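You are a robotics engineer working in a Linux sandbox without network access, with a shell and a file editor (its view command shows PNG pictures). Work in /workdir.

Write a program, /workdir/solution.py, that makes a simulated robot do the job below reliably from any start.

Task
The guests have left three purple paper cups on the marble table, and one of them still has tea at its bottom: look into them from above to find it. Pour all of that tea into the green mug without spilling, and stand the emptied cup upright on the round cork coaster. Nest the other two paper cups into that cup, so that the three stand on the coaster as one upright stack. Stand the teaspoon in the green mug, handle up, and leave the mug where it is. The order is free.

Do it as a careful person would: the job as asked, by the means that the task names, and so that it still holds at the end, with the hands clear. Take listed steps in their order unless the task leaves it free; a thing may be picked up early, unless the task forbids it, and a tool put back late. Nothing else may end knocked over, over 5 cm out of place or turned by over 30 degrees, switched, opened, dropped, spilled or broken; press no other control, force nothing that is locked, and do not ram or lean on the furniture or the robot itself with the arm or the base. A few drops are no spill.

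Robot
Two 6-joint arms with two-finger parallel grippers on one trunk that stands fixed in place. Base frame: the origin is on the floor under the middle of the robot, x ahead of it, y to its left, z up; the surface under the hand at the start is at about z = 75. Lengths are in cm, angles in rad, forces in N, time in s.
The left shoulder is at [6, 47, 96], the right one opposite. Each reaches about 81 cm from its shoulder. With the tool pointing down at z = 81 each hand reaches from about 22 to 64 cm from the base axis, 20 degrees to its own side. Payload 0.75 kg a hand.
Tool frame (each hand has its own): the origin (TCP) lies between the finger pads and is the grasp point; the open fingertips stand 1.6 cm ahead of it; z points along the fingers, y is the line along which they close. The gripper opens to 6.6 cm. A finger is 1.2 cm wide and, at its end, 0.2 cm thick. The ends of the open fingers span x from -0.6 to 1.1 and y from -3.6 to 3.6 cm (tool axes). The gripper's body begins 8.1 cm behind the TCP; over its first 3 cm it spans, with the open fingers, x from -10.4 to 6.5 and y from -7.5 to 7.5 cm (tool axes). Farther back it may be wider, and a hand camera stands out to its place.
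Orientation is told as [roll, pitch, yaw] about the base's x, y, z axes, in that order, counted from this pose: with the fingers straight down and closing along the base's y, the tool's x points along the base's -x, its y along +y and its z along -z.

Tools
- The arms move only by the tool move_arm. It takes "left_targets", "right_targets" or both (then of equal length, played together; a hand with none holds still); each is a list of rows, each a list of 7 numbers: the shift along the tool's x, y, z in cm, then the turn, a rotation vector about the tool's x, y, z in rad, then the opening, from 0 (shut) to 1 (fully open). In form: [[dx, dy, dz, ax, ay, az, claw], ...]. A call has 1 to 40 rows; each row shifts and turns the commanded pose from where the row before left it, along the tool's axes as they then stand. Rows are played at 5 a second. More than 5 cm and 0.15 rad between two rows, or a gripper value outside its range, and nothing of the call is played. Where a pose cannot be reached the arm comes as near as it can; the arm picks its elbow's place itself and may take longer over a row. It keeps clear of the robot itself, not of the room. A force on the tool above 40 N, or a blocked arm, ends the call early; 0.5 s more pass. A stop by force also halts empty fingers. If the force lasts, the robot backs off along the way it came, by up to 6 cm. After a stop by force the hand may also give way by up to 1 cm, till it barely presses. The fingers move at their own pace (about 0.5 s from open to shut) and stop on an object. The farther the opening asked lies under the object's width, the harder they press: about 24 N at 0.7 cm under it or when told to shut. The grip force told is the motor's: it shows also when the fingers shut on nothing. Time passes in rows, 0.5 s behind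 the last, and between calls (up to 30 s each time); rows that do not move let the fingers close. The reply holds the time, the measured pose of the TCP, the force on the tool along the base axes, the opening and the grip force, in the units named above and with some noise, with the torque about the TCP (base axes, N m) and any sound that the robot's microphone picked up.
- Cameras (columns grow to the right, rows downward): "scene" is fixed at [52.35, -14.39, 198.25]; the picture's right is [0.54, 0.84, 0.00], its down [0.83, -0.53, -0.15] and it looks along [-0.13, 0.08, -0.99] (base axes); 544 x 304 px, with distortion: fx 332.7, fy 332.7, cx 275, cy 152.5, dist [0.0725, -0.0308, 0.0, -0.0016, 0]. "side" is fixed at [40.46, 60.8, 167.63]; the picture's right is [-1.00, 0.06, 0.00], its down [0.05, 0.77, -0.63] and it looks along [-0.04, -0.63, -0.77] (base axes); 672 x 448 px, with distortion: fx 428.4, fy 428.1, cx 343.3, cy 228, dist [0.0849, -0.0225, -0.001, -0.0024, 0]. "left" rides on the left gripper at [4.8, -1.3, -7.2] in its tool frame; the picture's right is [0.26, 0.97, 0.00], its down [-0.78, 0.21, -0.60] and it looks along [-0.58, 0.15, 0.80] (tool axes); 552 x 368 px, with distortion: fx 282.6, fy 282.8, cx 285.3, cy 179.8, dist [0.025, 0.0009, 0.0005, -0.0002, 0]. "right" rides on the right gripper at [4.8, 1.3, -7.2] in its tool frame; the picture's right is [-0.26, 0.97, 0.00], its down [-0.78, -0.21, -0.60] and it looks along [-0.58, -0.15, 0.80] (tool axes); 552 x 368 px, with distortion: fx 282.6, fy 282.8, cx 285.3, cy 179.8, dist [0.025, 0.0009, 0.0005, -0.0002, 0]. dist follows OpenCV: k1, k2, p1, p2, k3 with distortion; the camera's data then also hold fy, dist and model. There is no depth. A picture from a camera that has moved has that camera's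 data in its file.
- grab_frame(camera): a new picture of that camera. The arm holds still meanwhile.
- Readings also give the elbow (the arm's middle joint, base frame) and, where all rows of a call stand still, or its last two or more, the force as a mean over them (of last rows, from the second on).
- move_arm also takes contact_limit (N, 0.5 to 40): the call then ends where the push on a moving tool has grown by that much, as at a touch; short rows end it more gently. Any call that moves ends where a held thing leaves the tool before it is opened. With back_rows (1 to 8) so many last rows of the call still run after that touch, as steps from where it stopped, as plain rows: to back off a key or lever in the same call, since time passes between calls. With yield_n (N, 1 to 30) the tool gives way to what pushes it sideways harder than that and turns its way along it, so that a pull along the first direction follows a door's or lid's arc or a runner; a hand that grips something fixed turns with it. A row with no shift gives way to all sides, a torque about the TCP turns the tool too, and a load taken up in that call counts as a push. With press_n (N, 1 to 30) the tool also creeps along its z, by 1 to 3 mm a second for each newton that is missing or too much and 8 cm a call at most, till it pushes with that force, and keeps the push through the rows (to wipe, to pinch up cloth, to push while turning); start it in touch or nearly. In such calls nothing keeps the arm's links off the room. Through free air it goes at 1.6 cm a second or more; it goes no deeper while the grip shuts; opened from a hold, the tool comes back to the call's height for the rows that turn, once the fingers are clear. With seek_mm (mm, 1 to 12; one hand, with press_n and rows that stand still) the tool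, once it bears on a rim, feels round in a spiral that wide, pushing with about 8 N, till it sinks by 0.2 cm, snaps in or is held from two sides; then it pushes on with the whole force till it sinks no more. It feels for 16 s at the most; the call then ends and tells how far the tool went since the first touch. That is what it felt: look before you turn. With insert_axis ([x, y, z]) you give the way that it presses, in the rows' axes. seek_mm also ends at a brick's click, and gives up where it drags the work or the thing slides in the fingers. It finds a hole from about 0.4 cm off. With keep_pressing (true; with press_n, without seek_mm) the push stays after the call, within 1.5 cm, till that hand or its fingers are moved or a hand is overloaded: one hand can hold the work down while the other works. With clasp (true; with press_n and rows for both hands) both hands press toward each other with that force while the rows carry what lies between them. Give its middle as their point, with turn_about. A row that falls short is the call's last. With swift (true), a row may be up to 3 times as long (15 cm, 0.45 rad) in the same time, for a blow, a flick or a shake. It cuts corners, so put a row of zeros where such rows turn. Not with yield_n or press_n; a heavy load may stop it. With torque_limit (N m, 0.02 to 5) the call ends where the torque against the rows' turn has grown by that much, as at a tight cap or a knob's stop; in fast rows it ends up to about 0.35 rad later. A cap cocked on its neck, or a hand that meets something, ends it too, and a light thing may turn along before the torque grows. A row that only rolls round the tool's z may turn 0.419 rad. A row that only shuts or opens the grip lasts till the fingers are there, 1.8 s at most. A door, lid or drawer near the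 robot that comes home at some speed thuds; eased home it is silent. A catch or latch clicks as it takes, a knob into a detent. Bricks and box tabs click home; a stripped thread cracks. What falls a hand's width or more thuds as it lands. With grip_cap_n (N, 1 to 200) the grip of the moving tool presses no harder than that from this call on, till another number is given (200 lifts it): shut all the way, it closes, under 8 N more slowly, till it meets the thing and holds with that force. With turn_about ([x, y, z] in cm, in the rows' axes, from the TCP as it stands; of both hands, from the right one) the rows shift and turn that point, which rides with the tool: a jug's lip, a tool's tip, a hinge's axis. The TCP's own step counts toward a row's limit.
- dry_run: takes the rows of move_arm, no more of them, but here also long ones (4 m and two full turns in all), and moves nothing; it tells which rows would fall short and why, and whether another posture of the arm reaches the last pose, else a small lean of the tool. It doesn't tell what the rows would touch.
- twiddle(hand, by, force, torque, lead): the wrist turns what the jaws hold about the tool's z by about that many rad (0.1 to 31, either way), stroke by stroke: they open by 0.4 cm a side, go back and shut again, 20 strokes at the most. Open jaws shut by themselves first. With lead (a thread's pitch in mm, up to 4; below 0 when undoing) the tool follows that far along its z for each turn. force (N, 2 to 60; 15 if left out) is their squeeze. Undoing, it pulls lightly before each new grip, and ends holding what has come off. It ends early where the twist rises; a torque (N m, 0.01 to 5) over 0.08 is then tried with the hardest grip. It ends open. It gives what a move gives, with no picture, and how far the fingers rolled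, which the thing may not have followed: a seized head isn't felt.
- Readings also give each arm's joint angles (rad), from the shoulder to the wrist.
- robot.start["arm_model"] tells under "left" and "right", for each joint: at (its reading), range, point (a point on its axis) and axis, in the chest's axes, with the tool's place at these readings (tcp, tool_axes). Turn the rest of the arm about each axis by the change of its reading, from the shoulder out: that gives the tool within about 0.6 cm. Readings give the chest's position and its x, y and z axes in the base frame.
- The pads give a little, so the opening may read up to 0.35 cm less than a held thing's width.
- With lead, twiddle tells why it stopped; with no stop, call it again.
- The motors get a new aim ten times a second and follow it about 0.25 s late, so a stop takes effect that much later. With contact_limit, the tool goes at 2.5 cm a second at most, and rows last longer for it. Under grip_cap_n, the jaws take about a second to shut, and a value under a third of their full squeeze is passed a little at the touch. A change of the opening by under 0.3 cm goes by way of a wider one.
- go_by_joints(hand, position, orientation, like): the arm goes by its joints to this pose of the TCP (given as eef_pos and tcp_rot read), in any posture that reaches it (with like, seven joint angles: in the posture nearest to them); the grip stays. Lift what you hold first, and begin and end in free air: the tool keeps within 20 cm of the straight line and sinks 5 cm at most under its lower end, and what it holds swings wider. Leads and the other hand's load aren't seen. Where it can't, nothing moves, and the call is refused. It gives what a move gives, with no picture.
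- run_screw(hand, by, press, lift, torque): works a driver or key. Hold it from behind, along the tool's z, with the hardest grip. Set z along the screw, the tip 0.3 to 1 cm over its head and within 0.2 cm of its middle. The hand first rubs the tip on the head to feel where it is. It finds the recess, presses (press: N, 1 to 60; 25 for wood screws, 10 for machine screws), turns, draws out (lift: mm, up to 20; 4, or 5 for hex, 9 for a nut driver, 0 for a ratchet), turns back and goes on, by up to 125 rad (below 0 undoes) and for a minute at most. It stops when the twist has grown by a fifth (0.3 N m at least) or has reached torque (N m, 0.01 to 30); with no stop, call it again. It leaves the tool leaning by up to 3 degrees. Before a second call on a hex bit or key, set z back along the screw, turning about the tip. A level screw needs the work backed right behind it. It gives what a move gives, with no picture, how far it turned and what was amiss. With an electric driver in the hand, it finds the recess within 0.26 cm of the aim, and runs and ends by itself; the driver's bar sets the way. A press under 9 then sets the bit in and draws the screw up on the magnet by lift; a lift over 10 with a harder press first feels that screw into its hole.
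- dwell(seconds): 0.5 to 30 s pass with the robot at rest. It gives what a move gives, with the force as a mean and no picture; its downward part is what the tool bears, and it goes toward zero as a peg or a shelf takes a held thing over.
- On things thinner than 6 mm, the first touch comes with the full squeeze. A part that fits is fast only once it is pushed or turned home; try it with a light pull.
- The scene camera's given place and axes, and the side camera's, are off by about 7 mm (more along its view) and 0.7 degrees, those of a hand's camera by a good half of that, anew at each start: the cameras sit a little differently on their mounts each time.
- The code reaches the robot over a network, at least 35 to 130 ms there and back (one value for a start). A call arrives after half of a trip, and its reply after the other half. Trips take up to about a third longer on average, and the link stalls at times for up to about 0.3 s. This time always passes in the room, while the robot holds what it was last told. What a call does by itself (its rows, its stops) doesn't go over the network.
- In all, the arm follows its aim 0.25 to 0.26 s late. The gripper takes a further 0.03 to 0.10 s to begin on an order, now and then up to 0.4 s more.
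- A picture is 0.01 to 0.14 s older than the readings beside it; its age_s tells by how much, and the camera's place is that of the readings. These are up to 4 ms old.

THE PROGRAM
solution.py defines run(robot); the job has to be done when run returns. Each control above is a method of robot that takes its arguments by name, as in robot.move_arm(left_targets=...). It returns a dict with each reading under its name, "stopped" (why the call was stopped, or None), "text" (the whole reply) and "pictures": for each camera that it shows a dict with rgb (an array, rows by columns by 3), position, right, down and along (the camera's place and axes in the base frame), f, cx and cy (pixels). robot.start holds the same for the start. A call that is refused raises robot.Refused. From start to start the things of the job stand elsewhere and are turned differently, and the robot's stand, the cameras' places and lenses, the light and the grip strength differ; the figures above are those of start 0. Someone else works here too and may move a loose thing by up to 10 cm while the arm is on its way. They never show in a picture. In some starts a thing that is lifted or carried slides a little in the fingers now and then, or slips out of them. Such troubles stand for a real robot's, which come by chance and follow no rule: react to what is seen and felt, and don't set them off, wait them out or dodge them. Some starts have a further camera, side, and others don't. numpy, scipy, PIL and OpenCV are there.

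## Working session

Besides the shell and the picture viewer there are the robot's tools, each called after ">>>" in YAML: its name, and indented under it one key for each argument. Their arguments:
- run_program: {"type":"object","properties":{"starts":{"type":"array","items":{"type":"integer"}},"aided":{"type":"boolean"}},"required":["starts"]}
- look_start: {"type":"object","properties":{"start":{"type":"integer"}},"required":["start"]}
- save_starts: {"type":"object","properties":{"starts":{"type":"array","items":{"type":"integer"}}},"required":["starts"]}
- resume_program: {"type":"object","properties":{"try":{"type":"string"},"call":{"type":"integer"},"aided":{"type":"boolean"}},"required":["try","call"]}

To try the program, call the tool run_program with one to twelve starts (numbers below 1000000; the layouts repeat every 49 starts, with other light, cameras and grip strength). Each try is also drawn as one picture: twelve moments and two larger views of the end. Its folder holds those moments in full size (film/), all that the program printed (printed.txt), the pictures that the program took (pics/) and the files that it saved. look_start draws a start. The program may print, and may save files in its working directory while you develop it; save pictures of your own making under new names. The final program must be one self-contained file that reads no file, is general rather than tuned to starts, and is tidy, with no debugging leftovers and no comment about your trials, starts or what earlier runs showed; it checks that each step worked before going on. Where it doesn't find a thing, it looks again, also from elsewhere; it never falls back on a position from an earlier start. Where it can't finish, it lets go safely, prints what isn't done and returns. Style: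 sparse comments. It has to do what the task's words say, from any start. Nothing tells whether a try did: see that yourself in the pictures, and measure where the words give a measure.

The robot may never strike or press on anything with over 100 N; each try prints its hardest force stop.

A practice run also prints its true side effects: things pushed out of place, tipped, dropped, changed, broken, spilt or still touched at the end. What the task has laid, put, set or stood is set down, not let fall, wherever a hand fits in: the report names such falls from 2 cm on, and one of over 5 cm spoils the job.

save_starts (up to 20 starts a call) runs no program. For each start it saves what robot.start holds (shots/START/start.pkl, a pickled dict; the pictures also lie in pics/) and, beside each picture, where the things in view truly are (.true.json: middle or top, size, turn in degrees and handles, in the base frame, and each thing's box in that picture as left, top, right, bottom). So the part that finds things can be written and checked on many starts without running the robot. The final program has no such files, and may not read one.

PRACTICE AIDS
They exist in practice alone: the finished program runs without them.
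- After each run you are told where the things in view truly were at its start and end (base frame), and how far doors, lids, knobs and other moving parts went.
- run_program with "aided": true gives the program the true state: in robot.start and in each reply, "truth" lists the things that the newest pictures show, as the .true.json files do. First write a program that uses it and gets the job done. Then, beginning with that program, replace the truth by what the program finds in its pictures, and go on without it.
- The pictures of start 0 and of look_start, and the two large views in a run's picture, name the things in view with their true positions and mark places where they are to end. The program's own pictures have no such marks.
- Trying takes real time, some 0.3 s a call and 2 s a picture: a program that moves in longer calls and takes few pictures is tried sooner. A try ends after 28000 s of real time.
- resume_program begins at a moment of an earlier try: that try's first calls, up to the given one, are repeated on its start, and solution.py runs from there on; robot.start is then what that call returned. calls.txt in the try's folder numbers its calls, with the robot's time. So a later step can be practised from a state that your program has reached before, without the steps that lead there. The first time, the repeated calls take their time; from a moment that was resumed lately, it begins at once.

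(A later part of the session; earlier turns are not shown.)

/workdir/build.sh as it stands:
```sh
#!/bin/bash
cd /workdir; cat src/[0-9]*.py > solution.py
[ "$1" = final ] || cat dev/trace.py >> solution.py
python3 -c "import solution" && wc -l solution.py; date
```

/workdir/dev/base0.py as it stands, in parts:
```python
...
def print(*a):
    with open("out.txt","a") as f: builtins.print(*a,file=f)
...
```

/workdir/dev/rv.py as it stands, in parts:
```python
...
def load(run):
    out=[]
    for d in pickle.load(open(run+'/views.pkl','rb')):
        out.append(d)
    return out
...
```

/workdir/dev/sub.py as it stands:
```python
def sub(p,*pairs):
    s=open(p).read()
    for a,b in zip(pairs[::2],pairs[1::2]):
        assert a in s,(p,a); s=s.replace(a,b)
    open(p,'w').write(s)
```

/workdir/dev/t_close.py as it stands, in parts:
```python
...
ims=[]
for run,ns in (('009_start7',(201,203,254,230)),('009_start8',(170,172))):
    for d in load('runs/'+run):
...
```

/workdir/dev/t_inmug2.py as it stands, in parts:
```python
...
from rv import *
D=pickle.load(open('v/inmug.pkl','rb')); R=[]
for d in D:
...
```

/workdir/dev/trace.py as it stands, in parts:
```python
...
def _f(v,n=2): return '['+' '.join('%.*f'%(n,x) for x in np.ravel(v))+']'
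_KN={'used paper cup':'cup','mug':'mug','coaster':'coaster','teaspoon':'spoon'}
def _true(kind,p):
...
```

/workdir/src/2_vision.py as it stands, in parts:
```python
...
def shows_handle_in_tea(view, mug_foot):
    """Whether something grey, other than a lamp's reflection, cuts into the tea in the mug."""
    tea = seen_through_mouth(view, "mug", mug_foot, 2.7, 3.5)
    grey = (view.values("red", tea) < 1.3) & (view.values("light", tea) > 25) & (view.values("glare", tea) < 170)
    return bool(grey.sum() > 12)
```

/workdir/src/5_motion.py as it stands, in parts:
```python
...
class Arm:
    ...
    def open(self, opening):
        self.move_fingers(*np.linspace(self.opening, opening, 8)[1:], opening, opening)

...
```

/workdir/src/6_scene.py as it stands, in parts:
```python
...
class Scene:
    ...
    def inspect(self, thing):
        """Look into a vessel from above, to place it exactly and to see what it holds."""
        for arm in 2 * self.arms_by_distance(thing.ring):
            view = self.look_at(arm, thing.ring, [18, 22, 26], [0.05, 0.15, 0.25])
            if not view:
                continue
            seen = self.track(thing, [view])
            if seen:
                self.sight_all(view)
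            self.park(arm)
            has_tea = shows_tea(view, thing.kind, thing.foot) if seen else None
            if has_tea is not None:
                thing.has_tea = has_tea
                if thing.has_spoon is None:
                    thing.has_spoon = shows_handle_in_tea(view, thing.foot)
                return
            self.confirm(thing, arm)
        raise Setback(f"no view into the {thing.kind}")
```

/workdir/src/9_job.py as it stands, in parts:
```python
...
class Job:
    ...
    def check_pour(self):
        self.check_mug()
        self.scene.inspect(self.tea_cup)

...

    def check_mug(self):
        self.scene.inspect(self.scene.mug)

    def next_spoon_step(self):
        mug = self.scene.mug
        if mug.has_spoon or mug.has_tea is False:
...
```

View /workdir/v/a.png

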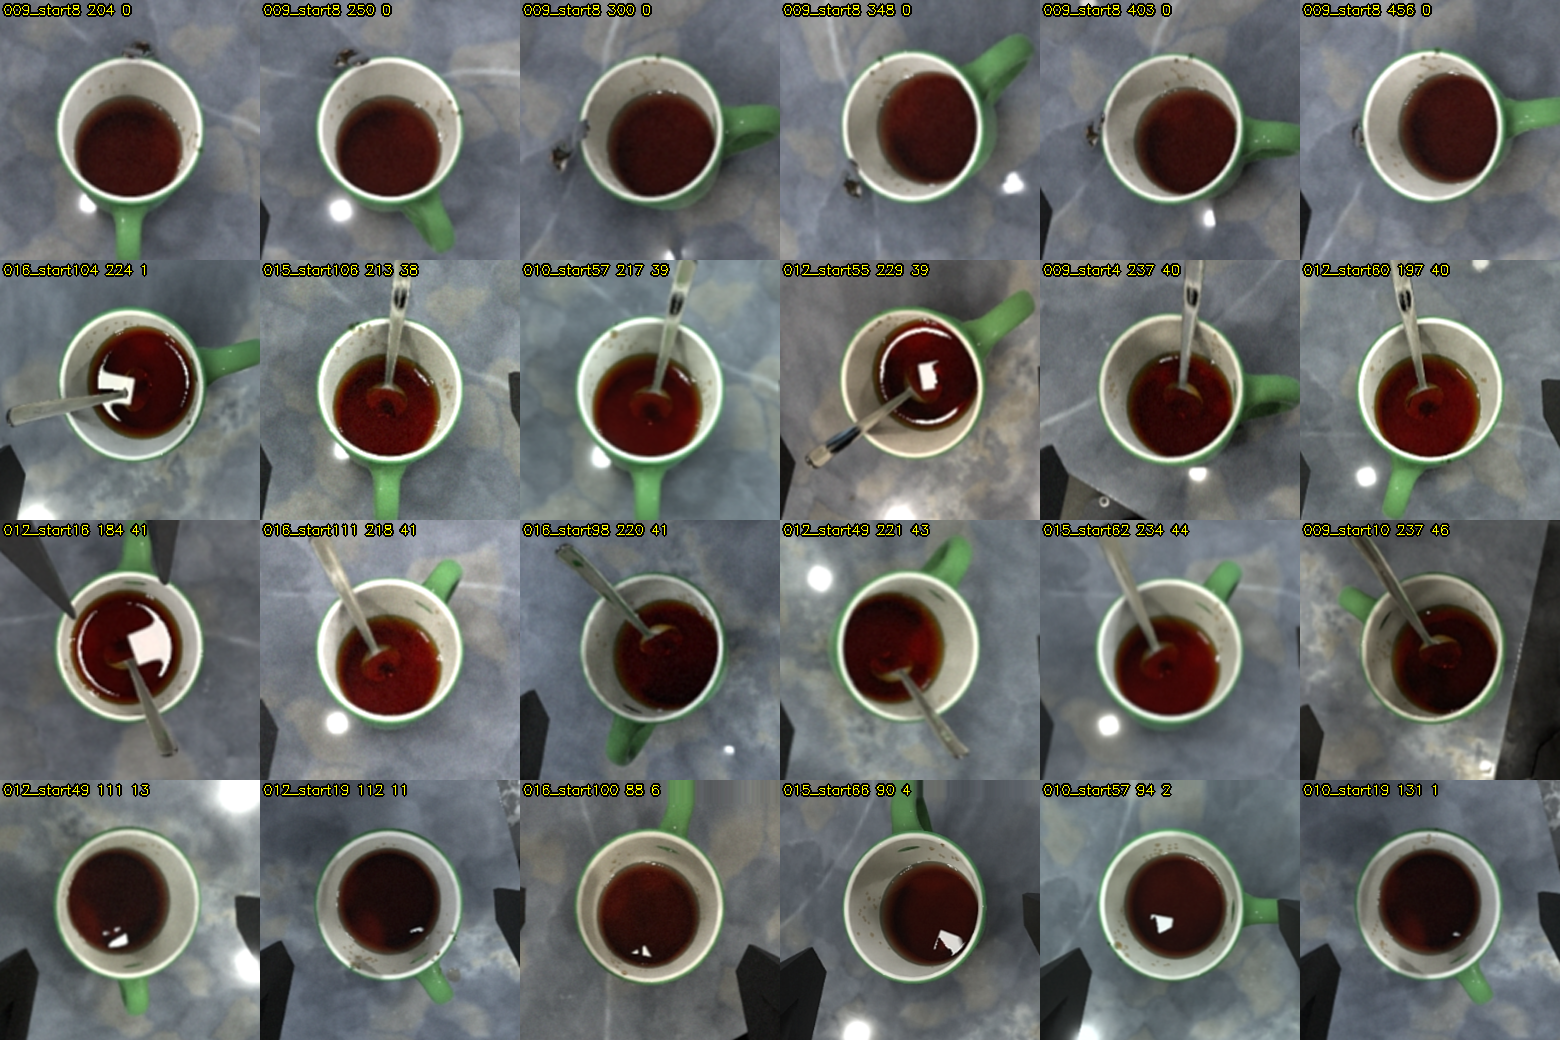

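```bash
cd /workdir && python3 - <<'E'
import sys; sys.path.insert(0,'dev')
from sub import sub
sub('src/2_vision.py',"return bool(grey.sum() > 12)","return bool(grey.sum() > 22)")
sub('src/6_scene.py','''to place it exactly and to see what it holds."""''','''to place it exactly and to see if it holds tea; gives the view."""''',
'''                thing.has_tea = has_tea
                if thing.has_spoon is None:
                    thing.has_spoon = shows_handle_in_tea(view, thing.foot)
                return
''','''                thing.has_tea = has_tea
                return view
''')
sub('src/9_job.py','''        self.check_mug()
        self.scene.inspect(self.tea_cup)''','''        self.scene.inspect(self.scene.mug)
        self.scene.inspect(self.tea_cup)''',
'''    def check_mug(self):
        self.scene.inspect(self.scene.mug)
''','''    def check_mug(self):
        """Look for the spoon in the tea, if need be from several sides, as a reflection may hide it."""
        scene, mug = self.scene, self.scene.mug
        mug.has_spoon = any(shows_handle_in_tea(scene.inspect(mug), mug.foot) and mug.has_tea for _ in range(3))
''')
import pickle
for d in pickle.load(open('v/inmug.pkl','rb')):
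    if d['run']=='009_start8' and d['n']==204: print([t for t in d['truth'] if t['name']=='teaspoon'], d['foot'])
E
grep -n "inspect\|check_mug" dev/trace.py dev/fake.py; ./build.sh && time python3 dev/fake.py 0 1 2>&1 | tail -8
```

```text
[{'name': 'teaspoon', 'centre': [48.9, 3.3, 81.2], 'size': [14.0, 2.9, 1.4], 'yaw': 88.0, 'tilt': 120, 'foot_top_z': [74.8, 87.7], 'handles': [[48.9, 2.3, 82.9]]}] [49.06346376 -2.28805777 75.037038  ]
dev/trace.py:94:_wrap(Scene,'inspect',lambda r,s,t,*a,**k:_log('inspect',t.kind,'tea',t.has_tea,'spoon',t.has_spoon,'foot',_f(t.foot,1),_tsp() if t.kind=='mug' else ''))
1846 solution.py
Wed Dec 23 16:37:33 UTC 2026
0 All done. mu:r0 co:l0 cu:l0 cu:l4 sp:r4 sim 321 calls 102 cpu 9 [39.8 -1.3] [ 40. -20.]
1 All done. mu:l2 cu:l0 cu:l0 sp:r4 sim 306 calls 91 cpu 8 [38.3 18.8] [43. -1.]
real	0m17.931s
user	0m16.422s
sys	0m1.294s
```

```bash
cd /workdir && ./build.sh final && grep -n "truth\|open(\"\|open('\|pickle\|_log" solution.py | head; python3 -m pyflakes solution.py 2>&1 | head; cp solution.py v/solution_final_a.py
```

```text
1740 solution.py
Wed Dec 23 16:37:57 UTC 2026
python3.13: No module named pyflakes
```

>>> run_program:
  starts: [153,165]

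```text
start 153: the program ran to its end; ended at 412 s after 212 calls; force stops 0; side effects: none; picture: runs/017_start153/film.png
truly, at the start (base frame, cm): used paper cup middle [39.9, 9.8, 82.7], turned -39.0 degrees; mug middle [44.1, -11.1, 79.7], turned -64.0 degrees; coaster top [33.3, 36.2, 75.6], turned -77.0 degrees; used paper cup middle [63.3, 29.0, 82.7], turned 94.0 degrees; used paper cup middle [45.5, 45.8, 82.7], turned -179.0 degrees; cup far top [63.3, 29.0, 75.9], turned 94.0 degrees; teaspoon middle [41.2, -39.9, 75.7], turned 179.0 degrees; mug green top [43.3, -9.5, 75.7], turned -64.0 degrees; coaster middle [33.3, 36.2, 75.3], turned -77.0 degrees
truly, at the end (base frame, cm): used paper cup middle [32.9, 36.1, 83.3], turned 6.0 degrees; mug middle [44.1, -11.1, 79.7], turned -64.0 degrees; coaster top [33.3, 36.2, 75.6], turned -77.0 degrees; used paper cup middle [32.9, 36.1, 84.7], turned 168.0 degrees; cup near top [32.9, 36.1, 76.5], turned 6.0 degrees; used paper cup middle [32.9, 36.1, 86.2], turned 62.0 degrees; cup right top [32.9, 36.1, 77.8], turned 168.0 degrees; teaspoon middle [42.2, -7.5, 82.1], turned -62.0 degrees; mug green top [43.3, -9.5, 75.7], turned -64.0 degrees; coaster middle [33.3, 36.2, 75.3], turned -77.0 degrees
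All done.

start 165: the program ran to its end; ended at 413 s after 214 calls; force stops 0; side effects: none; picture: runs/017_start165/film.png
truly, at the start (base frame, cm): used paper cup middle [32.6, 12.2, 82.7], turned 159.0 degrees; mug middle [36.5, -12.6, 79.7], turned 127.0 degrees; coaster top [29.0, 25.5, 75.6], turned -90.0 degrees; used paper cup middle [56.3, 23.9, 82.7], turned 52.0 degrees; used paper cup middle [37.8, 38.9, 82.7], turned 140.0 degrees; cup far top [56.3, 23.9, 75.9], turned 52.0 degrees; teaspoon middle [29.6, -43.2, 75.7], turned -57.0 degrees; mug green top [37.6, -14.0, 75.7], turned 127.0 degrees; coaster middle [29.0, 25.5, 75.3], turned -90.0 degrees
truly, at the end (base frame, cm): used paper cup middle [29.5, 25.4, 83.3], turned -149.0 degrees; mug middle [36.5, -12.6, 79.7], turned 127.0 degrees; coaster top [29.0, 25.3, 75.6], turned -89.0 degrees; used paper cup middle [29.2, 26.2, 89.5], turned 146.0 degrees; cup near top [29.5, 25.4, 76.5], turned -149.0 degrees; used paper cup middle [29.2, 26.1, 92.4], turned 37.0 degrees; cup right top [29.2, 26.0, 82.6], turned 146.0 degrees; teaspoon middle [37.2, -12.2, 81.9], turned -73.0 degrees; mug green top [37.6, -14.0, 75.7], turned 127.0 degrees
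All done.
```

View /workdir/runs/017_start165/film.png

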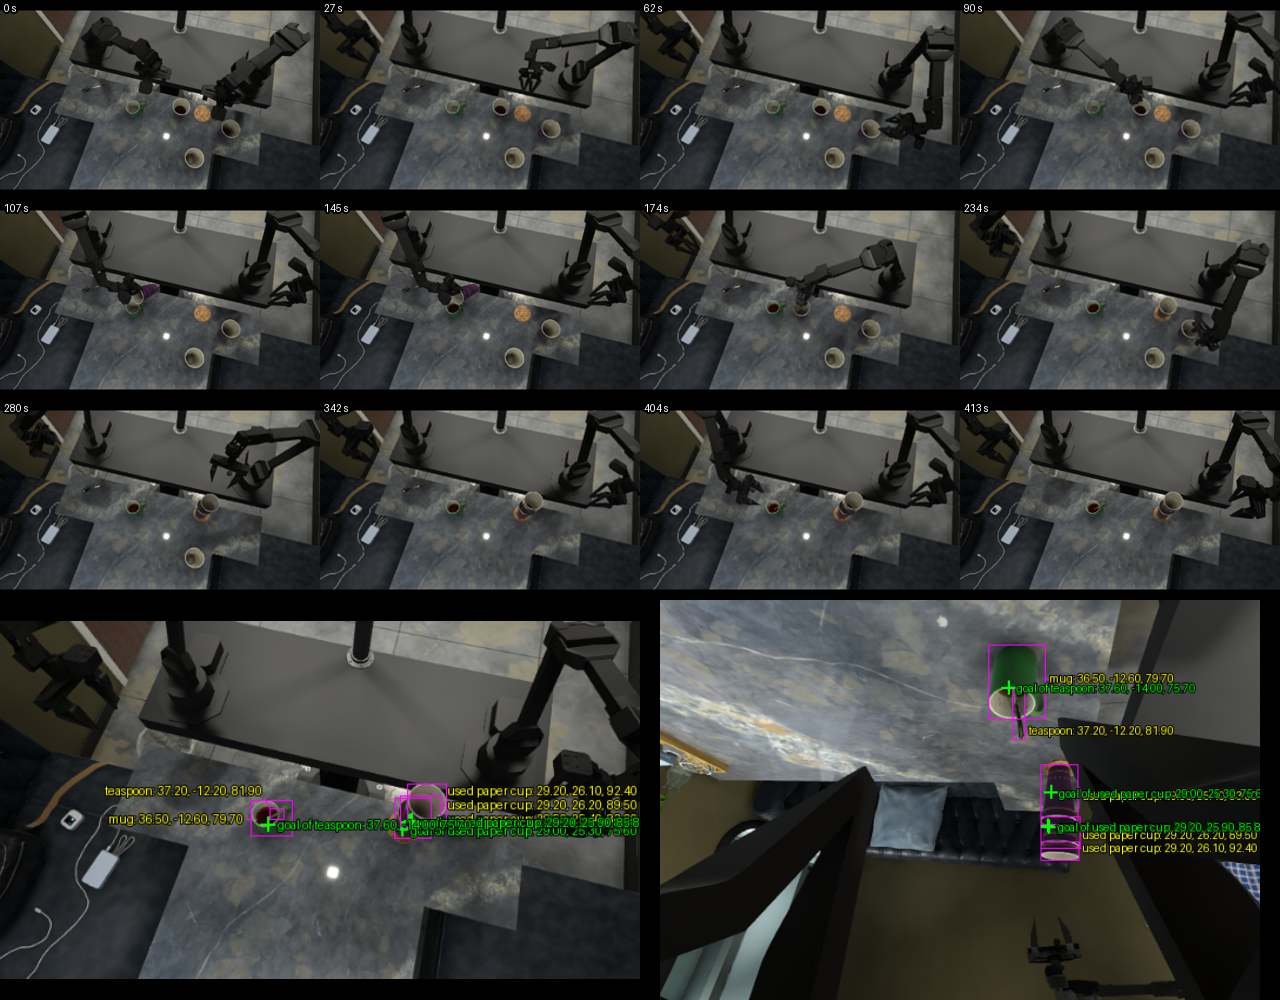

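```bash
cd /workdir && ls runs/017_start165 runs/017_start165/film; cat src/7_cups.py; sed -n 1,70p src/1_geometry.py
```

```text
runs/017_start165:
calls.txt
film
film.png
pics
printed.txt
solution.py

runs/017_start165/film:
00_0s.png
01_27s.png
02_62s.png
03_90s.png
04_107s.png
05_145s.png
06_174s.png
07_234s.png
08_280s.png
09_342s.png
10_404s.png
11_413s.png
# ---------------------------------------------------------------- handling cups

Goal = namedtuple("Goal", "thing routes penalty")
CUP_OPENING, CUP_LEANS, CARRY_HEIGHT = 4.0, (0.0, 0.2, 0.4, 0.55), 2.8
# Tilt of the cup in degrees, how far its lip then is short of the mug's middle and above the mug's rim,
# and how fast it tilts to get there.
POUR = np.array([[50, 1.8, 5.1, 0.2], [58, 1.2, 4.0, 0.1], [66, 1.0, 3.1, 0.05], [73, 1.0, 2.6, 0.04],
                 [80, 0.9, 2.2, 0.04], [88, 0.7, 2.2, 0.05], [101, 0.5, 2.3, 0.1]])


def pouring_into(mug):
    """Cup poses about the mug, shaped (route, step), for all headings and for several places on the cup's rim."""
    heading, lip = grid(around(24), span(1.0, 0.45)).T
    tilt, back, height, _ = POUR.T
    poses = shift(-back, 0, MUG_HEIGHT + height) @ turn(Y, np.radians(tilt)) @ shift(-RINGS["cup"].radius, 0, -CUP_HEIGHT)
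    return Goal(mug, turn(Z, heading)[:, None] @ poses @ turn(Z, lip)[:, None], 0.8 * lip ** 2)


def lowering_onto(thing, *heights):
    return Goal(thing, turn(Z, around(24))[:, None] @ shift(0, 0, heights), 0.0)


def standing_on(thing, height):
    """The middle step is where the hand rises to after letting go."""
    return lowering_onto(thing, height + CARRY_HEIGHT, height + 5.5, height)


def spread_over(goal, places, arm):
    """The goal with its routes at all these places; those to which an arm has to stretch cost more."""
    stretch = np.maximum(length((places - shoulder(arm.hand))[:, :2]) - 55, 0)
    routes = at(places - goal.thing.foot)[:, None, None] @ goal.routes
    return Goal(goal.thing, routes.reshape(-1, *goal.routes.shape[1:]), np.repeat(stretch / 3, len(goal.routes)))


class CupHandler:
    """Pinches cups by their wall, one at a time, carries them and sets them down."""

    def __init__(self, scene):
        self.scene = scene
        self.cup = self.arm = self.grip = None
        self.way_back = []

    @property
    def pose(self):
        return self.arm.pose @ self.grip

    def route_costs(self, arm, cup, grip, goal):
        """The first posture and the cost of each of a goal's routes."""
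        postures = joints_for(arm.hand, at(goal.thing.foot) @ goal.routes @ inverse(grip))
        ignoring = [cup] + [goal.thing] * (goal.thing.kind == "cup")
        cost = self.scene.planner(arm, 0.0, apply(grip, cup.points), ignoring).cost(postures)
        return postures[:, 0], cost + goal.penalty + 1.5 * np.abs(np.diff(postures[..., 3], axis=1)).max(1)

    def plan_carry(self, arm, cup, grip, start, goal):
        """One of the goal's routes and a path to its beginning, or None."""
        postures, cost = self.route_costs(arm, cup, grip, goal)
        planner = self.scene.planner(arm, 0.0, apply(grip, cup.points), [cup])
        for route in goal.routes[cheapest(cost + 0.3 * length(postures - joints_for(arm.hand, start)), 3)]:
            path = planner.steady_path(start, at(goal.thing.foot) @ route[0] @ inverse(grip))
            if path is not None:
                return route, path
        return None

    def plan_grasp(self, cup, goal):
        """The arm, grip and tool pose that suit both the cup's place and its goal, or None."""
        grasps, costs = [], []
        for arm, lean in product(self.scene.arms, CUP_LEANS):
            grip = cup_grip(arm.hand, lean, cup.stacked + (1.3 if cup.has_tea else 0.5))
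            poses = at(cup.foot) @ turn(Z, around(24)) @ inverse(grip)
            postures = joints_for(arm.hand, np.stack([raised(poses, 4.5), poses], 1))
            cost = self.scene.planner(arm, CUP_OPENING, ignoring=[cup]).cost(postures)
            if np.isfinite(cost).any():
                next_postures, next_cost = self.route_costs(arm, cup, grip, goal)
                costs += list(cost + 2.5 * lean ** 2 + (next_cost + 0.3 * length(postures[:, 1:] - next_postures)).min(1))
                grasps += [(arm, grip, pose) for pose in poses]
        for arm, grip, pose in (grasps[i] for i in cheapest(np.array(costs), 8)):
            if self.plan_carry(arm, cup, grip, raised(pose, CARRY_HEIGHT), goal):
                return arm, grip, pose
        return None

    def see_cup(self):
        lowest = find_held_cup(self.scene.look(self.arm.hand), self.arm.pose, self.grip @ shift(0, 0, -self.cup.stacked))
        if lowest is None:
            raise Setback("the cup is not in the fingers")
        return lowest @ shift(0, 0, self.cup.stacked)

    def check_grip(self):
        grip = self.see_cup()
        if apart(grip, self.grip, self.cup.points) < 0.9:
            grip = midway(grip, self.grip)
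        self.grip, self.arm.load = grip, apply(grip, self.cup.points)

    def pick(self, cup, goal):
        """Pinch a cup and lift it; False if no arm can take it from there to its goal."""
        scene = self.scene
        for _ in range(5):
            plan = self.plan_grasp(cup, goal)
            if plan is None:
                return False
            arm, grip, pose = plan
            from_cup, hover = at(-cup.foot) @ pose, cup.ring[Z] + 3.8 - pose[Z, 3]
            scene.park(scene.other(arm), goal.thing.ring)
            scene.travel(arm, joints_for(arm.hand, raised(pose, hover)), CUP_OPENING)
            arm.settle(raised(pose, hover), 0.4)
            if scene.confirm(cup, arm) > 1.0:
                continue
            pose = at(cup.foot) @ from_cup
            arm.move_straight(pose, 4)
            arm.settle(pose)
            if scene.confirm(cup, arm) < 0.5:
                break
            arm.move_straight(raised(pose, hover), 4)
        else:
            raise Setback("the cup does not stay where it is seen")
        arm.shut()
        scene.things.remove(cup)
        self.cup, self.arm, self.grip, arm.load = cup, arm, grip, apply(grip, cup.points)
        arm.move_straight(raised(pose, CARRY_HEIGHT), 3)
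        arm.settle(raised(pose, CARRY_HEIGHT), 0.6)
        self.check_grip()
        if self.pose[Z, 3] < cup.foot[Z] + 0.8:
            self.set_down(at(cup.foot) @ turn(Z, heading_of(self.pose)))
            raise Setback("the cup slides out of the fingers")
        return True

    def bring(self, goal):
        """Carry the cup to the beginning of one of a goal's routes and give that route; None if out of reach."""
        for _ in range(5):
            self.scene.refresh()
            plan = self.plan_carry(self.arm, self.cup, self.grip, self.arm.pose, goal)
            if plan is None:
                return None
            route, path = plan
            self.way_back = []
            self.arm.follow(path, 10.0, 0.3 if self.cup.has_tea else 0.45)
            self.check_grip()
            if goal.thing is self.cup or self.scene.confirm(goal.thing, self.arm) < 0.7:
                return route
        raise Setback(f"the {goal.thing.kind} does not stay where it is seen")

    def aside(self, cup, arm):
        """The goal of standing a cup on a free place of the table, where an arm reaches it with ease."""
        return spread_over(standing_on(cup, cup.stacked), self.scene.free_places(4.0, cup), arm)

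    def fetch(self, cup, goal):
        """Bring a cup to a goal, passing it from arm to arm by way of the table if need be."""
        taker = self.scene.arms_by_distance(goal.thing.foot)[0]
        for _ in range(3):
            if self.cup is None and not (self.pick(cup, goal) or self.pick(cup, self.aside(cup, taker))):
                raise Setback("a cup is out of reach")
            route = self.bring(goal)
            if route is not None:
                return route
            self.put_aside(taker)
        raise Setback(f"no arm can take the cup to the {goal.thing.kind}")

    def move_to(self, pose, speed=4.0, spin=0.4, within=0.2, corrections=6):
        pose = pose @ inverse(self.grip)
        self.way_back.insert(0, self.arm.joints)
        self.arm.move_straight(pose, speed, spin)
        self.arm.settle(pose, within, origin(self.grip), corrections)

    def back_off(self):
        way, self.way_back = self.way_back, []
        if way:
            self.arm.follow(np.array(way), 6.0, 0.3)

    def release(self, whereabouts):
        """Let go and rise; the cup joins the scene's known things or its lost ones."""
        rim = self.pose[Z, 3] + CUP_HEIGHT
        whereabouts.append(self.cup)
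        self.cup, self.arm.load, self.way_back = None, None, []
        self.arm.open(3.2)
        self.arm.rise(rim + 4.5 - self.arm.pose[Z, 3])

    def set_down(self, pose):
        cup = self.cup
        self.move_to(raised(pose, 1.0), within=0.3)
        self.check_grip()
        self.move_to(raised(pose, -0.1), 1.5, within=0.35, corrections=1)
        cup.stands_at(origin(pose), 0.5, 0.1)
        self.release(self.scene.things)
        self.scene.confirm(cup, self.arm)
        self.scene.park(self.arm)

    def put_aside(self, taker):
        route = self.bring(self.aside(self.cup, taker))
        if route is None:
            raise Setback("no free place for the cup is within reach")
        self.set_down(at(self.cup.foot) @ route[-1])

    def recover(self):
        """Go back the way the cup came; it is lost if it does not show in the fingers at any of three heights."""
        self.back_off()
        for height in (max(TABLE + self.cup.stacked + CARRY_HEIGHT - self.pose[Z, 3], 0.5), 2.5, 2.5):
            self.arm.rise(height)
            with suppress(Setback):
                return self.check_grip()
        self.release(self.scene.lost)


"""Pour the tea into the mug, nest the paper cups on the coaster, stand the spoon in the mug.

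Lengths are in cm, angles in rad and poses are 4x4 matrices. The arms and the cameras are
calibrated against each other on the round edges of the cups, the mug and the coaster.
"""
from collections import namedtuple
from contextlib import suppress
from copy import copy
from functools import cache
from itertools import product

import cv2
import numpy as np
from scipy.ndimage import map_coordinates, maximum_filter1d
from scipy.spatial import Delaunay
from scipy.spatial.transform import Rotation

X, Y, Z = 0, 1, 2
UP = np.array([0.0, 0.0, 1.0])
TABLE = 75.0
WORK_AREA = np.array([[20.0, -68.0], [80.0, 72.0]])
PLATFORM_FRONT, PLATFORM_TOP = 19.7, 83.5

Ring = namedtuple("Ring", "radius bead height")
RINGS = {"cup": Ring(4.46, 0.19, 15.31), "mug": Ring(3.74, 0.1, 9.4), "coaster": Ring(4.8, 0.27, 0.33)}
CUP_HEIGHT, CUP_FOOT, CUP_TAPER, BAND_HEIGHT = 15.5, 2.88, 0.1, 13.04
MUG_HEIGHT, MUG_RADIUS, MUG_HANDLE_REACH = 9.5, 3.9, 7.7
COASTER_HEIGHT = 0.6

SIDE = {"left": -1, "right": 1}
UPPER_ARM, ELBOW_OFFSET, FOREARM, WRIST_TO_TCP = 30.0, 6.0, 30.0, 19.97
JOINT_MIN = np.array([-1.9, -1.3, 0.45, -2.9, 0.25, -2.93])
JOINT_MAX = np.array([1.9, 1.15, 2.7, 2.9, 2.08, 2.93])
FULL_OPENING, FINGERTIP, PAD_MIDDLE = 6.6, 1.6, 0.25


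class Setback(Exception):
    """A step did not work out; it may be tried again after a fresh look."""


# ---------------------------------------------------------------- geometry

def turn(axis, angle):
    angle = np.asarray(angle, float)
    i, j = (axis + 1) % 3, (axis + 2) % 3
    pose = np.zeros(angle.shape + (4, 4)) + np.eye(4)
    pose[..., i, i] = pose[..., j, j] = np.cos(angle)
    pose[..., j, i] = np.sin(angle)
    pose[..., i, j] = -pose[..., j, i]
    return pose


def vector(*parts):
    return np.stack(np.broadcast_arrays(*parts), -1).astype(float)


def at(point):
    pose = np.zeros(np.shape(point)[:-1] + (4, 4)) + np.eye(4)
    pose[..., :3, 3] = point
    return pose


def shift(x, y, z):
    return at(vector(x, y, z))


def nudge(step):
    """Poses from shifts and rotation vectors."""
    pose = at(step[..., :3])
    turns = Rotation.from_rotvec(np.array(step[..., 3:]).reshape(-1, 3))
```

```bash
cd /workdir && awk 'NR>=105 && NR<=185' runs/017_start165/calls.txt | cut -c1-220; ls runs/017_start165/pics | grep png | tr '\n' ' '
```

```text
105 203.6 s move_arm
106 203.7 s grab_frame
107 207.1 s move_arm
108 210.0 s move_arm
109 210.1 s grab_frame
110 212.9 s move_arm
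111 221.7 s move_arm
112 229.6 s move_arm
113 229.8 s grab_frame
114 232.0 s move_arm
115 233.2 s move_arm
116 234.4 s move_arm
117 235.6 s move_arm
118 235.8 s grab_frame
119 238.4 s move_arm
120 240.4 s move_arm
121 240.6 s grab_frame
122 240.9 s grab_frame
123 246.3 s move_arm
124 246.4 s grab_frame
125 246.8 s grab_frame
126 247.0 s grab_frame
127 247.1 s grab_frame
128 248.6 s move_arm
129 249.8 s move_arm
130 251.0 s move_arm
131 251.1 s grab_frame
132 251.5 s grab_frame
133 253.9 s move_arm
134 256.3 s move_arm
135 259.1 s move_arm
136 261.8 s move_arm
137 265.2 s move_arm
138 267.0 s move_arm
139 267.1 s grab_frame
140 274.8 s move_arm
141 274.9 s grab_frame
142 279.6 s move_arm
143 279.6 s grab_frame
144 284.2 s move_arm
145 288.1 s move_arm
146 289.3 s move_arm
147 289.4 s grab_frame
148 291.7 s move_arm
149 292.9 s move_arm
150 293.0 s grab_frame
151 295.7 s move_arm
152 297.7 s move_arm
153 299.1 s move_arm
154 299.2 s grab_frame
155 299.6 s grab_frame
156 305.3 s move_arm
157 305.4 s grab_frame
158 305.8 s grab_frame
159 307.2 s move_arm
160 308.6 s move_arm
161 308.8 s grab_frame
162 309.1 s grab_frame
163 311.6 s move_arm
164 314.0 s move_arm
165 315.2 s move_arm
166 317.8 s move_arm
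167 319.1 s move_arm
168 321.7 s move_arm
169 324.5 s move_arm
170 327.2 s move_arm
171 327.3 s grab_frame
172 331.7 s move_arm
173 334.0 s move_arm
174 342.3 s move_arm
175 342.4 s grab_frame
176 344.1 s grab_frame
177 350.5 s move_arm
178 350.7 s grab_frame
179 355.6 s move_arm
180 355.7 s grab_frame
181 357.4 s grab_frame
182 361.1 s move_arm
183 363.1 s move_arm
184 364.2 s move_arm
185 364.3 s grab_frame
000_left.png 000_right.png 000_scene.png 000_side.png 005_scene.png 006_side.png 008_left.png 011_left.png 013_left.png 016_left.png 018_left.png 023_right.png 025_right.png 028_right.png 030_right.png 033_right.png 038_left.png 042_left.png 046_left.png 052_right.png 054_right.png 059_right.png 060_scene.png 063_right.png 064_right.png 065_scene.png 069_right.png 072_right.png 073_right.png 074_scene.png 076_right.png 079_right.png 081_right.png 084_right.png 086_right.png 090_scene.png 091_scene.png 093_right.png 096_right.png 101_right.png 106_left.png 109_left.png 113_left.png 114_scene.png 116_left.png 117_left.png 120_left.png 125_left.png 127_scene.png 129_right.png 132_left.png 138_left.png 144_left.png 147_left.png 148_scene.png 150_left.png 151_left.png 152_scene.png 153_side.png 157_left.png 158_left.png 166_left.png 168_left.png 171_left.png 175_left.png 178_left.png 183_left.png 184_scene.png 186_left.png 187_left.png 190_left.png 191_left.png 201_left.png 206_scene.png 207_side.png 209_right.png 211_right.png 212_scene.png 216_right.png 218_right.png 228_scene.png 230_right.png 231_scene.png 244_right.png 247_scene.png 
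```

```bash
cd /workdir && cat src/5_motion.py | sed -n '/^class Arm/,$p'; cat dev/trace.py | cut -c1-200
```

```text
class Arm:
    """Moves one arm along paths of true joint angles, making up for its sag and friction."""

    def __init__(self, robot, readings, survey, hand):
        self.robot, self.readings, self.survey, self.hand = robot, readings, survey, hand
        self.commanded = read_pose(readings, hand)
        self.asked_opening = self.opening
        self.load = None
        self.aim_where_it_is()

    def aim_where_it_is(self):
        self.aim, self.droop, self.heading = self.read_joints, np.zeros(6), np.zeros(6)

    @property
    def read_joints(self):
        return joints_for(self.hand, read_pose(self.readings, self.hand))

    @property
    def joints(self):
        q = self.read_joints
        return q + self.survey.joint_offsets(self.hand, q)

    @property
    def pose(self):
        return tool_pose(self.hand, self.joints)

    @property
    def aimed_pose(self):
        return tool_pose(self.hand, self.aim + self.survey.joint_offsets(self.hand, self.aim))

    @property
    def opening(self):
        return self.readings[self.hand + "_opening"]

    @property
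    def grip_force(self):
        return self.readings[self.hand + "_gripper_force"]

    @property
    def upward_push(self):
        return self.readings[self.hand + "_ft_force"][Z]

    def play(self, poses, openings):
        steps = inverse(np.concatenate([self.commanded[None], poses[:-1]])) @ poses
        claws = np.clip(np.broadcast_to(openings, len(poses)) / FULL_OPENING, 0, 1)
        rows = {self.hand + "_targets": np.c_[origin(steps), rotation_vector(steps), claws].tolist()}
        try:
            self.readings.update(self.robot.move_arm(**rows))
        except self.robot.Refused as refusal:
            raise Setback(f"a move was refused: {refusal}")
        self.commanded, self.asked_opening = poses[-1], claws[-1] * FULL_OPENING
        reached = read_pose(self.readings, self.hand)
        miss = inverse(self.commanded) @ reached
        short = "out of reach" in self.readings["text"] or length(origin(miss)) > 6 or length(rotation_vector(miss)) > 0.2
        if self.readings["stopped"] or short:
            self.commanded, self.aim, self.droop = reached, self.read_joints, self.droop / 2
            raise Setback(f"the {self.hand} arm stopped early: {self.readings['stopped'] or 'it fell short'}")

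    def follow(self, path, speed=18.0, spin=0.6, opening=None):
        """Go along a path from the last aim on, easing in and out; speeds are in cm/s and rad/s."""
        if path is None:
            raise Setback(f"the {self.hand} arm finds no clear way")
        path = np.vstack([self.aim, path - self.survey.joint_offsets(self.hand, path)])
        poses = tool_pose(self.hand, path)
        steps = inverse(poses[:-1]) @ poses[1:]
        seconds = np.max([length(origin(steps)) / speed, length(rotation_vector(steps)) / spin,
                          np.abs(np.diff(path, axis=0)).max(1) / np.clip(path[1:, 2] - 0.5, 0.2, 0.9)], 0)
        clock = np.r_[0, np.cumsum(5 * seconds + 1e-6)]
        calls = int(np.ceil(clock[-1] / 36))
        rows = int(np.ceil(clock[-1] / calls)) + 2
        pace = np.minimum(np.minimum(np.arange(rows), np.arange(rows)[::-1]) + 1, 3)
        for call in range(calls):
            times = (call + np.cumsum(pace) / pace.sum()) * clock[-1] / calls
            commands = []
            for q in np.array([np.interp(times, clock, joint) for joint in path.T]).T:
                self.heading = np.clip(self.heading + (q - self.aim) / 0.002, -1, 1)
                self.aim = q
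                commands.append(q - self.droop + JOINT_FRICTION * self.heading)
            self.play(tool_pose(self.hand, np.array(commands)), self.asked_opening if opening is None else opening)

    def settle(self, goal, within=0.2, point=(0, 0, 0), corrections=6):
        """Correct the aim till a point that rides with the tool is where the goal has it, or the tool is borne up."""
        probes = np.array([point, (0, 0, 0)], float)
        for _ in range(corrections):
            misses = apply(self.pose, probes) - apply(goal, probes)
            if length(misses).max() < within or (self.upward_push > 13 and misses[0, Z] > 0):
                return
            self.droop = np.clip(self.droop + self.read_joints - self.aim, -0.06, 0.06)
            self.aim = self.read_joints
            self.follow(joints_for(self.hand, goal)[None], speed=4)

    def move_straight(self, goal, speed=6.0, spin=0.4, opening=None):
        path = joints_for(self.hand, glide(self.aimed_pose, goal))
        if np.abs(np.diff(path, axis=0)).max() > 0.9 or (path < JOINT_MIN - 0.15).any() or (path > JOINT_MAX + 0.12).any():
            raise Setback(f"the {self.hand} arm cannot go straight to its goal")
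        self.follow(path[1:], speed, spin, opening)

    def rise(self, height):
        """Go straight up, if the arm can."""
        goal = raised(self.pose, height)
        with suppress(Setback):
            self.move_straight(goal, 3)
            self.settle(goal, 1.2)

    def feel_down(self, height):
        """Sink in small steps till the tool is borne up at about this height, then stop pressing."""
        while self.pose[Z, 3] > height - 0.8:
            z, push = self.pose[Z, 3], self.upward_push
            self.move_straight(raised(self.aimed_pose, -0.2), 2)
            if z - self.pose[Z, 3] < 0.1 and self.upward_push > max(push + 2, 9 if z < height + 0.8 else 20):
                break
        self.aim_where_it_is()
        self.play(raised(read_pose(self.readings, self.hand), [0.05]), self.asked_opening)

    def move_fingers(self, *openings):
        self.play(np.tile(self.commanded, (len(openings), 1, 1)), openings)

    def open(self, opening):
        self.move_fingers(*np.linspace(self.opening, opening, 8)[1:], opening, opening)

    def shut(self):
        """The last step is a long one, since a small step onto a thing leaves the grip weak."""
        self.move_fingers(*np.linspace(self.opening, 1.4, 5)[1:], 1.4, 0.0, 0.0, 0.0)
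        if self.grip_force < 10:
            raise Setback(f"the {self.hand} hand's grip is too weak")


class Planner:
    """Finds paths on which one arm and its load keep clear of the obstacles and of the other arm."""

    def __init__(self, hand, load, opening, other, obstacles):
        self.hand, self.load, self.opening, self.obstacles = hand, load, opening, obstacles
        centres, radii = arm_balls(other.hand, other.joints, other.opening)
        self.other_centres, self.other_radii = centres[::2], radii[::2] + 3
        self.random = np.random.default_rng(0)

    def clearance(self, q):
        """The least gap in each posture."""
        centres, radii = arm_balls(self.hand, q, self.opening)
        least = (np.minimum(gap(centres, self.obstacles), centres[..., Z] - TABLE + 1.5) - radii)[..., :-5].min(-1)
        to_other = length(centres[..., ::2, None, :] - self.other_centres) - self.other_radii - radii[::2, None]
        to_own_base = length(centres[..., :18, :2] - shoulder(self.hand)[:2]) - radii[:18] - 9
        least = np.min([least, to_other.min((-1, -2)), to_own_base.min(-1)], 0)
        if self.load is not None:
            points = apply(tool_pose(self.hand, q), self.load)
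            least = np.minimum(least, np.minimum(gap(points, self.obstacles), points[..., Z] - TABLE + 1.5).min(-1))
        return least

    def cost(self, q, need=0.8):
        """Cost of paths shaped (path, step, joint); infinite where one is blocked or out of reach."""
        cost = path_strain(q)
        good = np.isfinite(cost)
        if good.any():
            room = self.clearance(q[good]).min(-1)
            cost[good] += np.where(room > need, np.maximum(1 - room / 4, 0) ** 2 * 2, np.inf)
        return cost

    def detours(self, start, goal, count, spread, lift):
        """Paths of three legs that stray more and more from the straight one."""
        offsets = (self.random.normal(size=(count, 2, len(start))) * spread + lift) * np.linspace(0, 1.5, count)[:, None, None]
        shares = np.sort(np.clip(self.random.uniform(-0.3, 1.3, (count, 2, 1)), 0, 1), axis=1)
        corners = np.zeros((count, 4, 1)) + [start, start, start, goal]
        corners[:, 1:3] += shares * (goal - start) + offsets
        return polyline(corners, 18)

    def first_clear(self, paths, effort):
        """The path of least effort that keeps its distance, except close to its ends; None if there is none."""
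        ends = np.minimum(self.clearance(paths[0, [0, -1]]), 3.5) - 0.4
        steps = length(np.diff(origin(tool_pose(self.hand, paths)), axis=1)) + 5 * length(np.diff(paths, axis=1))
        gone = np.c_[np.zeros(len(paths)), np.cumsum(steps, 1)]
        need = np.minimum(np.minimum(ends[0] + 0.15 * gone, ends[1] + 0.15 * (gone[:, -1:] - gone)), 2.6)
        order = cheapest(effort)
        for batch in np.array_split(order, len(order) // 20 + 1):
            clear = batch[(self.clearance(paths[batch]) > need[batch]).all(1)] if len(batch) else batch
            if len(clear):
                return paths[clear[0], 1:]
        return None

    def free_path(self, start, goal):
        """A path between postures."""
        paths = self.detours(start, goal, 400, [0.3, 0.3, 0.3, 0.4, 0.3, 0.3], [0, -0.4, -0.1, 0, 0, 0])
        inside = np.isfinite(strain(paths)) | (np.abs(paths - start).max(-1) < 0.3)
        effort = length(np.diff(paths, axis=1) * [2, 2, 2, 1, 1, 0.5]).sum(1)
        if self.load is not None:
            effort += length(np.diff(origin(tool_pose(self.hand, paths)), axis=1)).sum(1) / 4
        return self.first_clear(paths, np.where(inside.all(1), effort, np.inf))

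    def steady_path(self, start, goal):
        """A path between tool poses on which the load tilts no more than at the path's ends."""
        wrist = shift(0, 0, -WRIST_TO_TCP)
        start, goal = start @ wrist, goal @ wrist
        change = at(-origin(goal)) @ goal @ inverse(start) @ at(origin(start))
        yaw = heading_of(change)
        tilt = np.r_[0, 0, 0, rotation_vector(turn(Z, -yaw) @ change)]
        states = self.detours(np.r_[origin(start), 0, 0], np.r_[origin(goal), 1, 1], 900, [8, 8, 7, 0.3, 0.4], [0, 0, 7, 0, 0])
        yaws = np.where(np.arange(900) % 3, yaw, yaw - np.sign(yaw) * 2 * np.pi)[:, None] * states[..., 3]
        poses = (at(states[..., :3]) @ turn(Z, yaws) @ nudge(tilt * np.clip(states[..., 4:], 0, 1))
                 @ at(-origin(start)) @ start @ inverse(wrist))
        paths = joints_for(self.hand, poses)
        travel = length(np.diff(origin(poses), axis=1)) + 5 * np.abs(np.diff(yaws))
        sideways = length(np.diff(origin(poses)[..., :2], axis=1))
        height = np.maximum(poses[:, 1:, Z, 3] - poses[:, :1, Z, 3], 0) + 10 * length(tilt) * states[:, 1:, 4]
        eased = np.where(np.abs(paths - paths[:, :1]) < 0.05, np.clip(paths, JOINT_MIN + 0.01, JOINT_MAX - 0.01), paths)
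        return self.first_clear(paths, (travel + 0.04 * sideways * height).sum(1) / 20 + path_strain(eased))


# ======================= development tracer =======================
import pickle as _pk, time as _tm, traceback as _tb, functools as _ft
_LOG=[]; _S={'truth':[], 'depth':0, 'n':0, 't':0, 'job':None, 'pic':0}
def _log(*a):
    with open('out.txt','a') as f: print('%3d %5.0f'%(_S['n'],_S['t']),' '*_S['depth'],*a,file=f)
def _f(v,n=2): return '['+' '.join('%.*f'%(n,x) for x in np.ravel(v))+']'
_KN={'used paper cup':'cup','mug':'mug','coaster':'coaster','teaspoon':'spoon'}
def _true(kind,p):
    c=[]
    for t in _S['truth']:
        if _KN.get(t['name'])==kind and 'tilt' in t:
            x=np.array(t['centre'],float)
            if kind=='mug': x[:2]-=1.87*np.array([np.cos(np.radians(t['yaw'])),np.sin(np.radians(t['yaw']))])
            c.append((x,t))
    return min(c,key=lambda c:length(c[0]-p)) if c else (None,None)
def _watch():
    now=[(t['name'],np.array(t['centre']),t['tilt']) for t in _S['truth'] if 'tilt' in t and t['name'] in _KN]; old=_S.get('old'); _S['old']=now; j=_S['job']
    if not old or not j: return
    held=[apply(a.pose,a.load).mean(0) for a in j.scene.arms if a.load is not None]
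    new=[x for x in now if not any(x[0]==o[0] and length(x[1]-o[1])<0.75 for o in old)]
    for m,d,u in old:
        if any(m==x[0] and length(x[1]-d)<0.75 for x in now) or any(length(h-d)<5 for h in held): continue
        c=[x for x in new if x[0]==m]
        if c: _log('** MOVED',m,d,'->',[(x[1],x[2]) for x in c],'tcp',[_f(origin(a.pose),0) for a in j.scene.arms])
def _start(st):
    st=dict(st)
    if _NOSIDE(st): st['pictures']={k:v for k,v in st['pictures'].items() if k!='side'}
    _log('cameras',list(st['pictures'])); return st
_NOSIDE=lambda st:int(round(st['left_eef_pos'][0]*100))%2==0
class _Robot:
    def __init__(s,r): s.r=r; s.start=_start(r.start); s.Refused=r.Refused; _S['truth']=r.start.get('truth',[]); _LOG.append(('start',{},r.start))
    def __getattr__(s,name):
        def call(**kw):
            r=getattr(s.r,name)(**kw); _S['n']+=1; _S['t']=r.get('time',_S['t']); _S['truth']=r.get('truth',_S['truth'])
            _watch()
            _LOG.append((name,kw,{k:v for k,v in r.items() if k!='pictures'}))
            odd=[x for x in r['text'].split('\n') if not x.startswith(('left_','right_','time','chest','taken','stops so far')) and 'allow a turn' not in x]
            if odd or r['stopped']: _log('!!',name,r['stopped'],odd)
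            return r
        return call
def _wrap(cls,name,after=None,enter=False):
    f=getattr(cls,name)
    @_ft.wraps(f)
    def g(*a,**k):
        if enter: _log('>',name,*[getattr(x,'hand',getattr(x,'kind','')) for x in a[1:]]); _S['depth']+=1
        try: r=f(*a,**k)
        except Setback as e:
            if not hasattr(e,'told'): _log('SETBACK',name,e); e.told=1
            raise
        finally:
            if enter: _S['depth']-=1
        if after: after(r,*a,**k)
        return r
    setattr(cls,name,g)
_VIEWS=[]
def _a_look(v,s,cam):
    v.n=_S['n']; d=dict(v.__dict__); d['rgb']=cv2.imencode('.png',v.rgb.astype(np.uint8))[1]; d['blocked']=cv2.imencode('.png',v.blocked)[1]; d['channels']={}
    d['truth']=_S['truth']; d['things']=[(t.kind,t.foot.copy(),t.body) for t in s.things]; d['arms']={a.hand:(a.pose,a.opening,a.load) for a in s.arms}; d['grip']=_S['job'].cups.grip
    d['why']=[x.name for x in _tb.extract_stack() if x.name not in('g','look','_a_look')][-4:]
    _VIEWS.append(d)
def _a_sight(r,s,view,thing,search=0):
    if r is None and not search: return
    x,t=_true(thing.kind,thing.foot+[0,0,7.7]); e=''
    if r and hasattr(s.survey,'last'): e='sur %.1f seen %.2f sup %.2f'%s.survey.last
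    if (search and 'look_again' not in [x.name for x in _tb.extract_stack()]) or r is False or (r and s.survey.last[0]>3): _log('sight'+'*'*(search>5),view.camera,thing.kind,r,_f(thing.foot,1),'err '+
def _a_sur(r,s,view,kind,fit,mark): s.last=(r,fit.seen,fit.support)
def _a_see(r,j):
    arm,grip=j.arm,j.grip
    T=arm.pose@r; c=apply(T,np.array([[0,0,7.75]]))[0]; x,t=_true('cup',c); d=inverse(grip)@r
    _log('in hand: pinch',_f(origin(inverse(r))),'turned',_f(np.degrees(rotation_vector(d)),1),'tilt %.1f'%np.degrees(np.arccos(min(1,T[2,2]))),('true %d err %s'%(t['tilt'],_f(c-x)) if t else ''),'ope
_st=Arm.settle
def _settle(s,goal,within=0.2,point=(0,0,0),*a,**k):
    P=np.array([point],float); n=_S['n']; e0=(apply(s.pose,P)-apply(goal,P))[0]; r=_st(s,goal,within,point,*a,**k)
    _log('settle',s.hand,_f(e0),'->',_f((apply(s.pose,P)-apply(goal,P))[0]),_S['n']-n,'q',_f(s.joints,1),'F',_f(s.readings[s.hand+'_ft_force'],0)); return r
Arm.settle=_settle
def _a_cal(r,s,arm):
    v=s.survey; sd=np.sqrt(np.diag(v.covariance)); i=v.joint_error[arm.hand]; m=v.mount_error[arm.hand]
    _log('cal',arm.hand,_f(np.degrees(v.values[i]),1),_f(np.degrees(sd[i]),1),_f(v.values[m][:3]),_f(sd[m][:3]),len(v.sightings[arm.hand]))
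def _sp(p): return (_f(origin(p)[:2],1),round(float(np.degrees(np.arctan2(p[1,0],p[0,0])))))
def _tsp():
    x,t=_true('spoon',np.zeros(3)); return ('true',_f(x,1),t['yaw'],t['tilt'],t['foot_top_z']) if t else ''
def _a_sp(r,s):
    _log('spoons','z%.0f'%s.eye[2],[(*_sp(q.pose),round(float(q.score),2)) for q in r[:2]],_tsp())
def _a_spg(r,s):
    P=s.arm.pose@s.grip; _log('spoon grip',s.arm.opening,s.arm.grip_force,'believed',_f(origin(P@shift(0,0,.7)),1),'tilt %.0f'%np.degrees(np.arcsin(-P[2,0])),_tsp())
_wrap(SpoonFinder,'fitted',lambda r,s,p,a:_log('handle',_sp(p),'->',_sp(r.pose),'%.2f'%r.score,_tsp()))
_wrap(SpoonHandler,'check_grip',_a_spg)
_wrap(SpoonHandler,'plan_grasp',lambda r,s,*a:_log('spoon plan',r and (r[0].hand,'lean %.2f'%np.arcsin(r[1][2,0]))))
_wrap(Arm,'feel_down',lambda r,s,h:_log('feel_down want %.2f at %.2f aimed %.2f'%(h,s.pose[2,3],s.aimed_pose[2,3]),'F',_f(s.readings[s.hand+'_ft_force'],0)))
for _n in ('pick','find','find_near','bring','put','release','recover','stand_in_mug'): _wrap(SpoonHandler,_n,None,True)
_wrap(Scene,'look',_a_look); _wrap(Scene,'sight',_a_sight); _wrap(Survey,'surprise',_a_sur); _wrap(CupHandler,'see_cup',_a_see); _wrap(Scene,'calibrate',_a_cal,True); _wrap(SpoonFinder,'spoons',_a_sp)
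_wrap(Scene,'inspect',lambda r,s,t,*a,**k:_log('inspect',t.kind,'tea',t.has_tea,'spoon',t.has_spoon,'foot',_f(t.foot,1),_tsp() if t.kind=='mug' else ''))
_wrap(CupHandler,'plan_grasp',lambda r,j,*a:_log('plan',r and (r[0].hand,'lean %.2f'%np.arcsin(r[1][0,2]))))
for _n in [n for n,f in vars(Job).items() if callable(f) and not n.startswith('_') and not n.endswith('choices') and n not in('on_coaster','next_cup_step','next_spoon_step','not_done')]: _wrap(Job,_n,
for _n in ('pick','bring','release','set_down','put_aside','recover'): _wrap(CupHandler,_n,None,True)
_wrap(Job,'__init__',lambda r,j,*a:_S.update(job=j))
_run=run
def run(robot):
    t=_tm.time(); c=_tm.process_time()
    try: _run(_Robot(robot))
    except Exception: _log(_tb.format_exc()); print('CRASH',_tb.format_exc()[-300:])
    finally:
        _log('END real %.0f cpu %.0f'%(_tm.time()-t,_tm.process_time()-c),[(t['name'][-5:],t['centre'],t['tilt'],t['foot_top_z']) for t in _S['truth'] if 'tilt' in t])
        _pk.dump(_LOG,open('log.pkl','wb')); _pk.dump(_VIEWS,open('views.pkl','wb'))
```

```bash
cd /workdir && python3 - <<'E'
import cv2,numpy as np
R='runs/017_start165/pics/'
N=['150_left','151_left','153_side','157_left','158_left','166_left','168_left','171_left','190_left','191_left','201_left','207_side']
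ims=[]
for n in N:
    im=cv2.imread(R+n+'.png'); im=cv2.resize(im,(552,368)); im=(255*(im/255.)**0.7).astype(np.uint8); cv2.putText(im,n,(5,15),0,0.5,(0,255,255),1); ims.append(im)
cv2.imwrite('v/a.png',np.vstack([np.hstack(ims[i:i+3]) for i in range(0,12,3)]))
E
```

```text
(no output)
```

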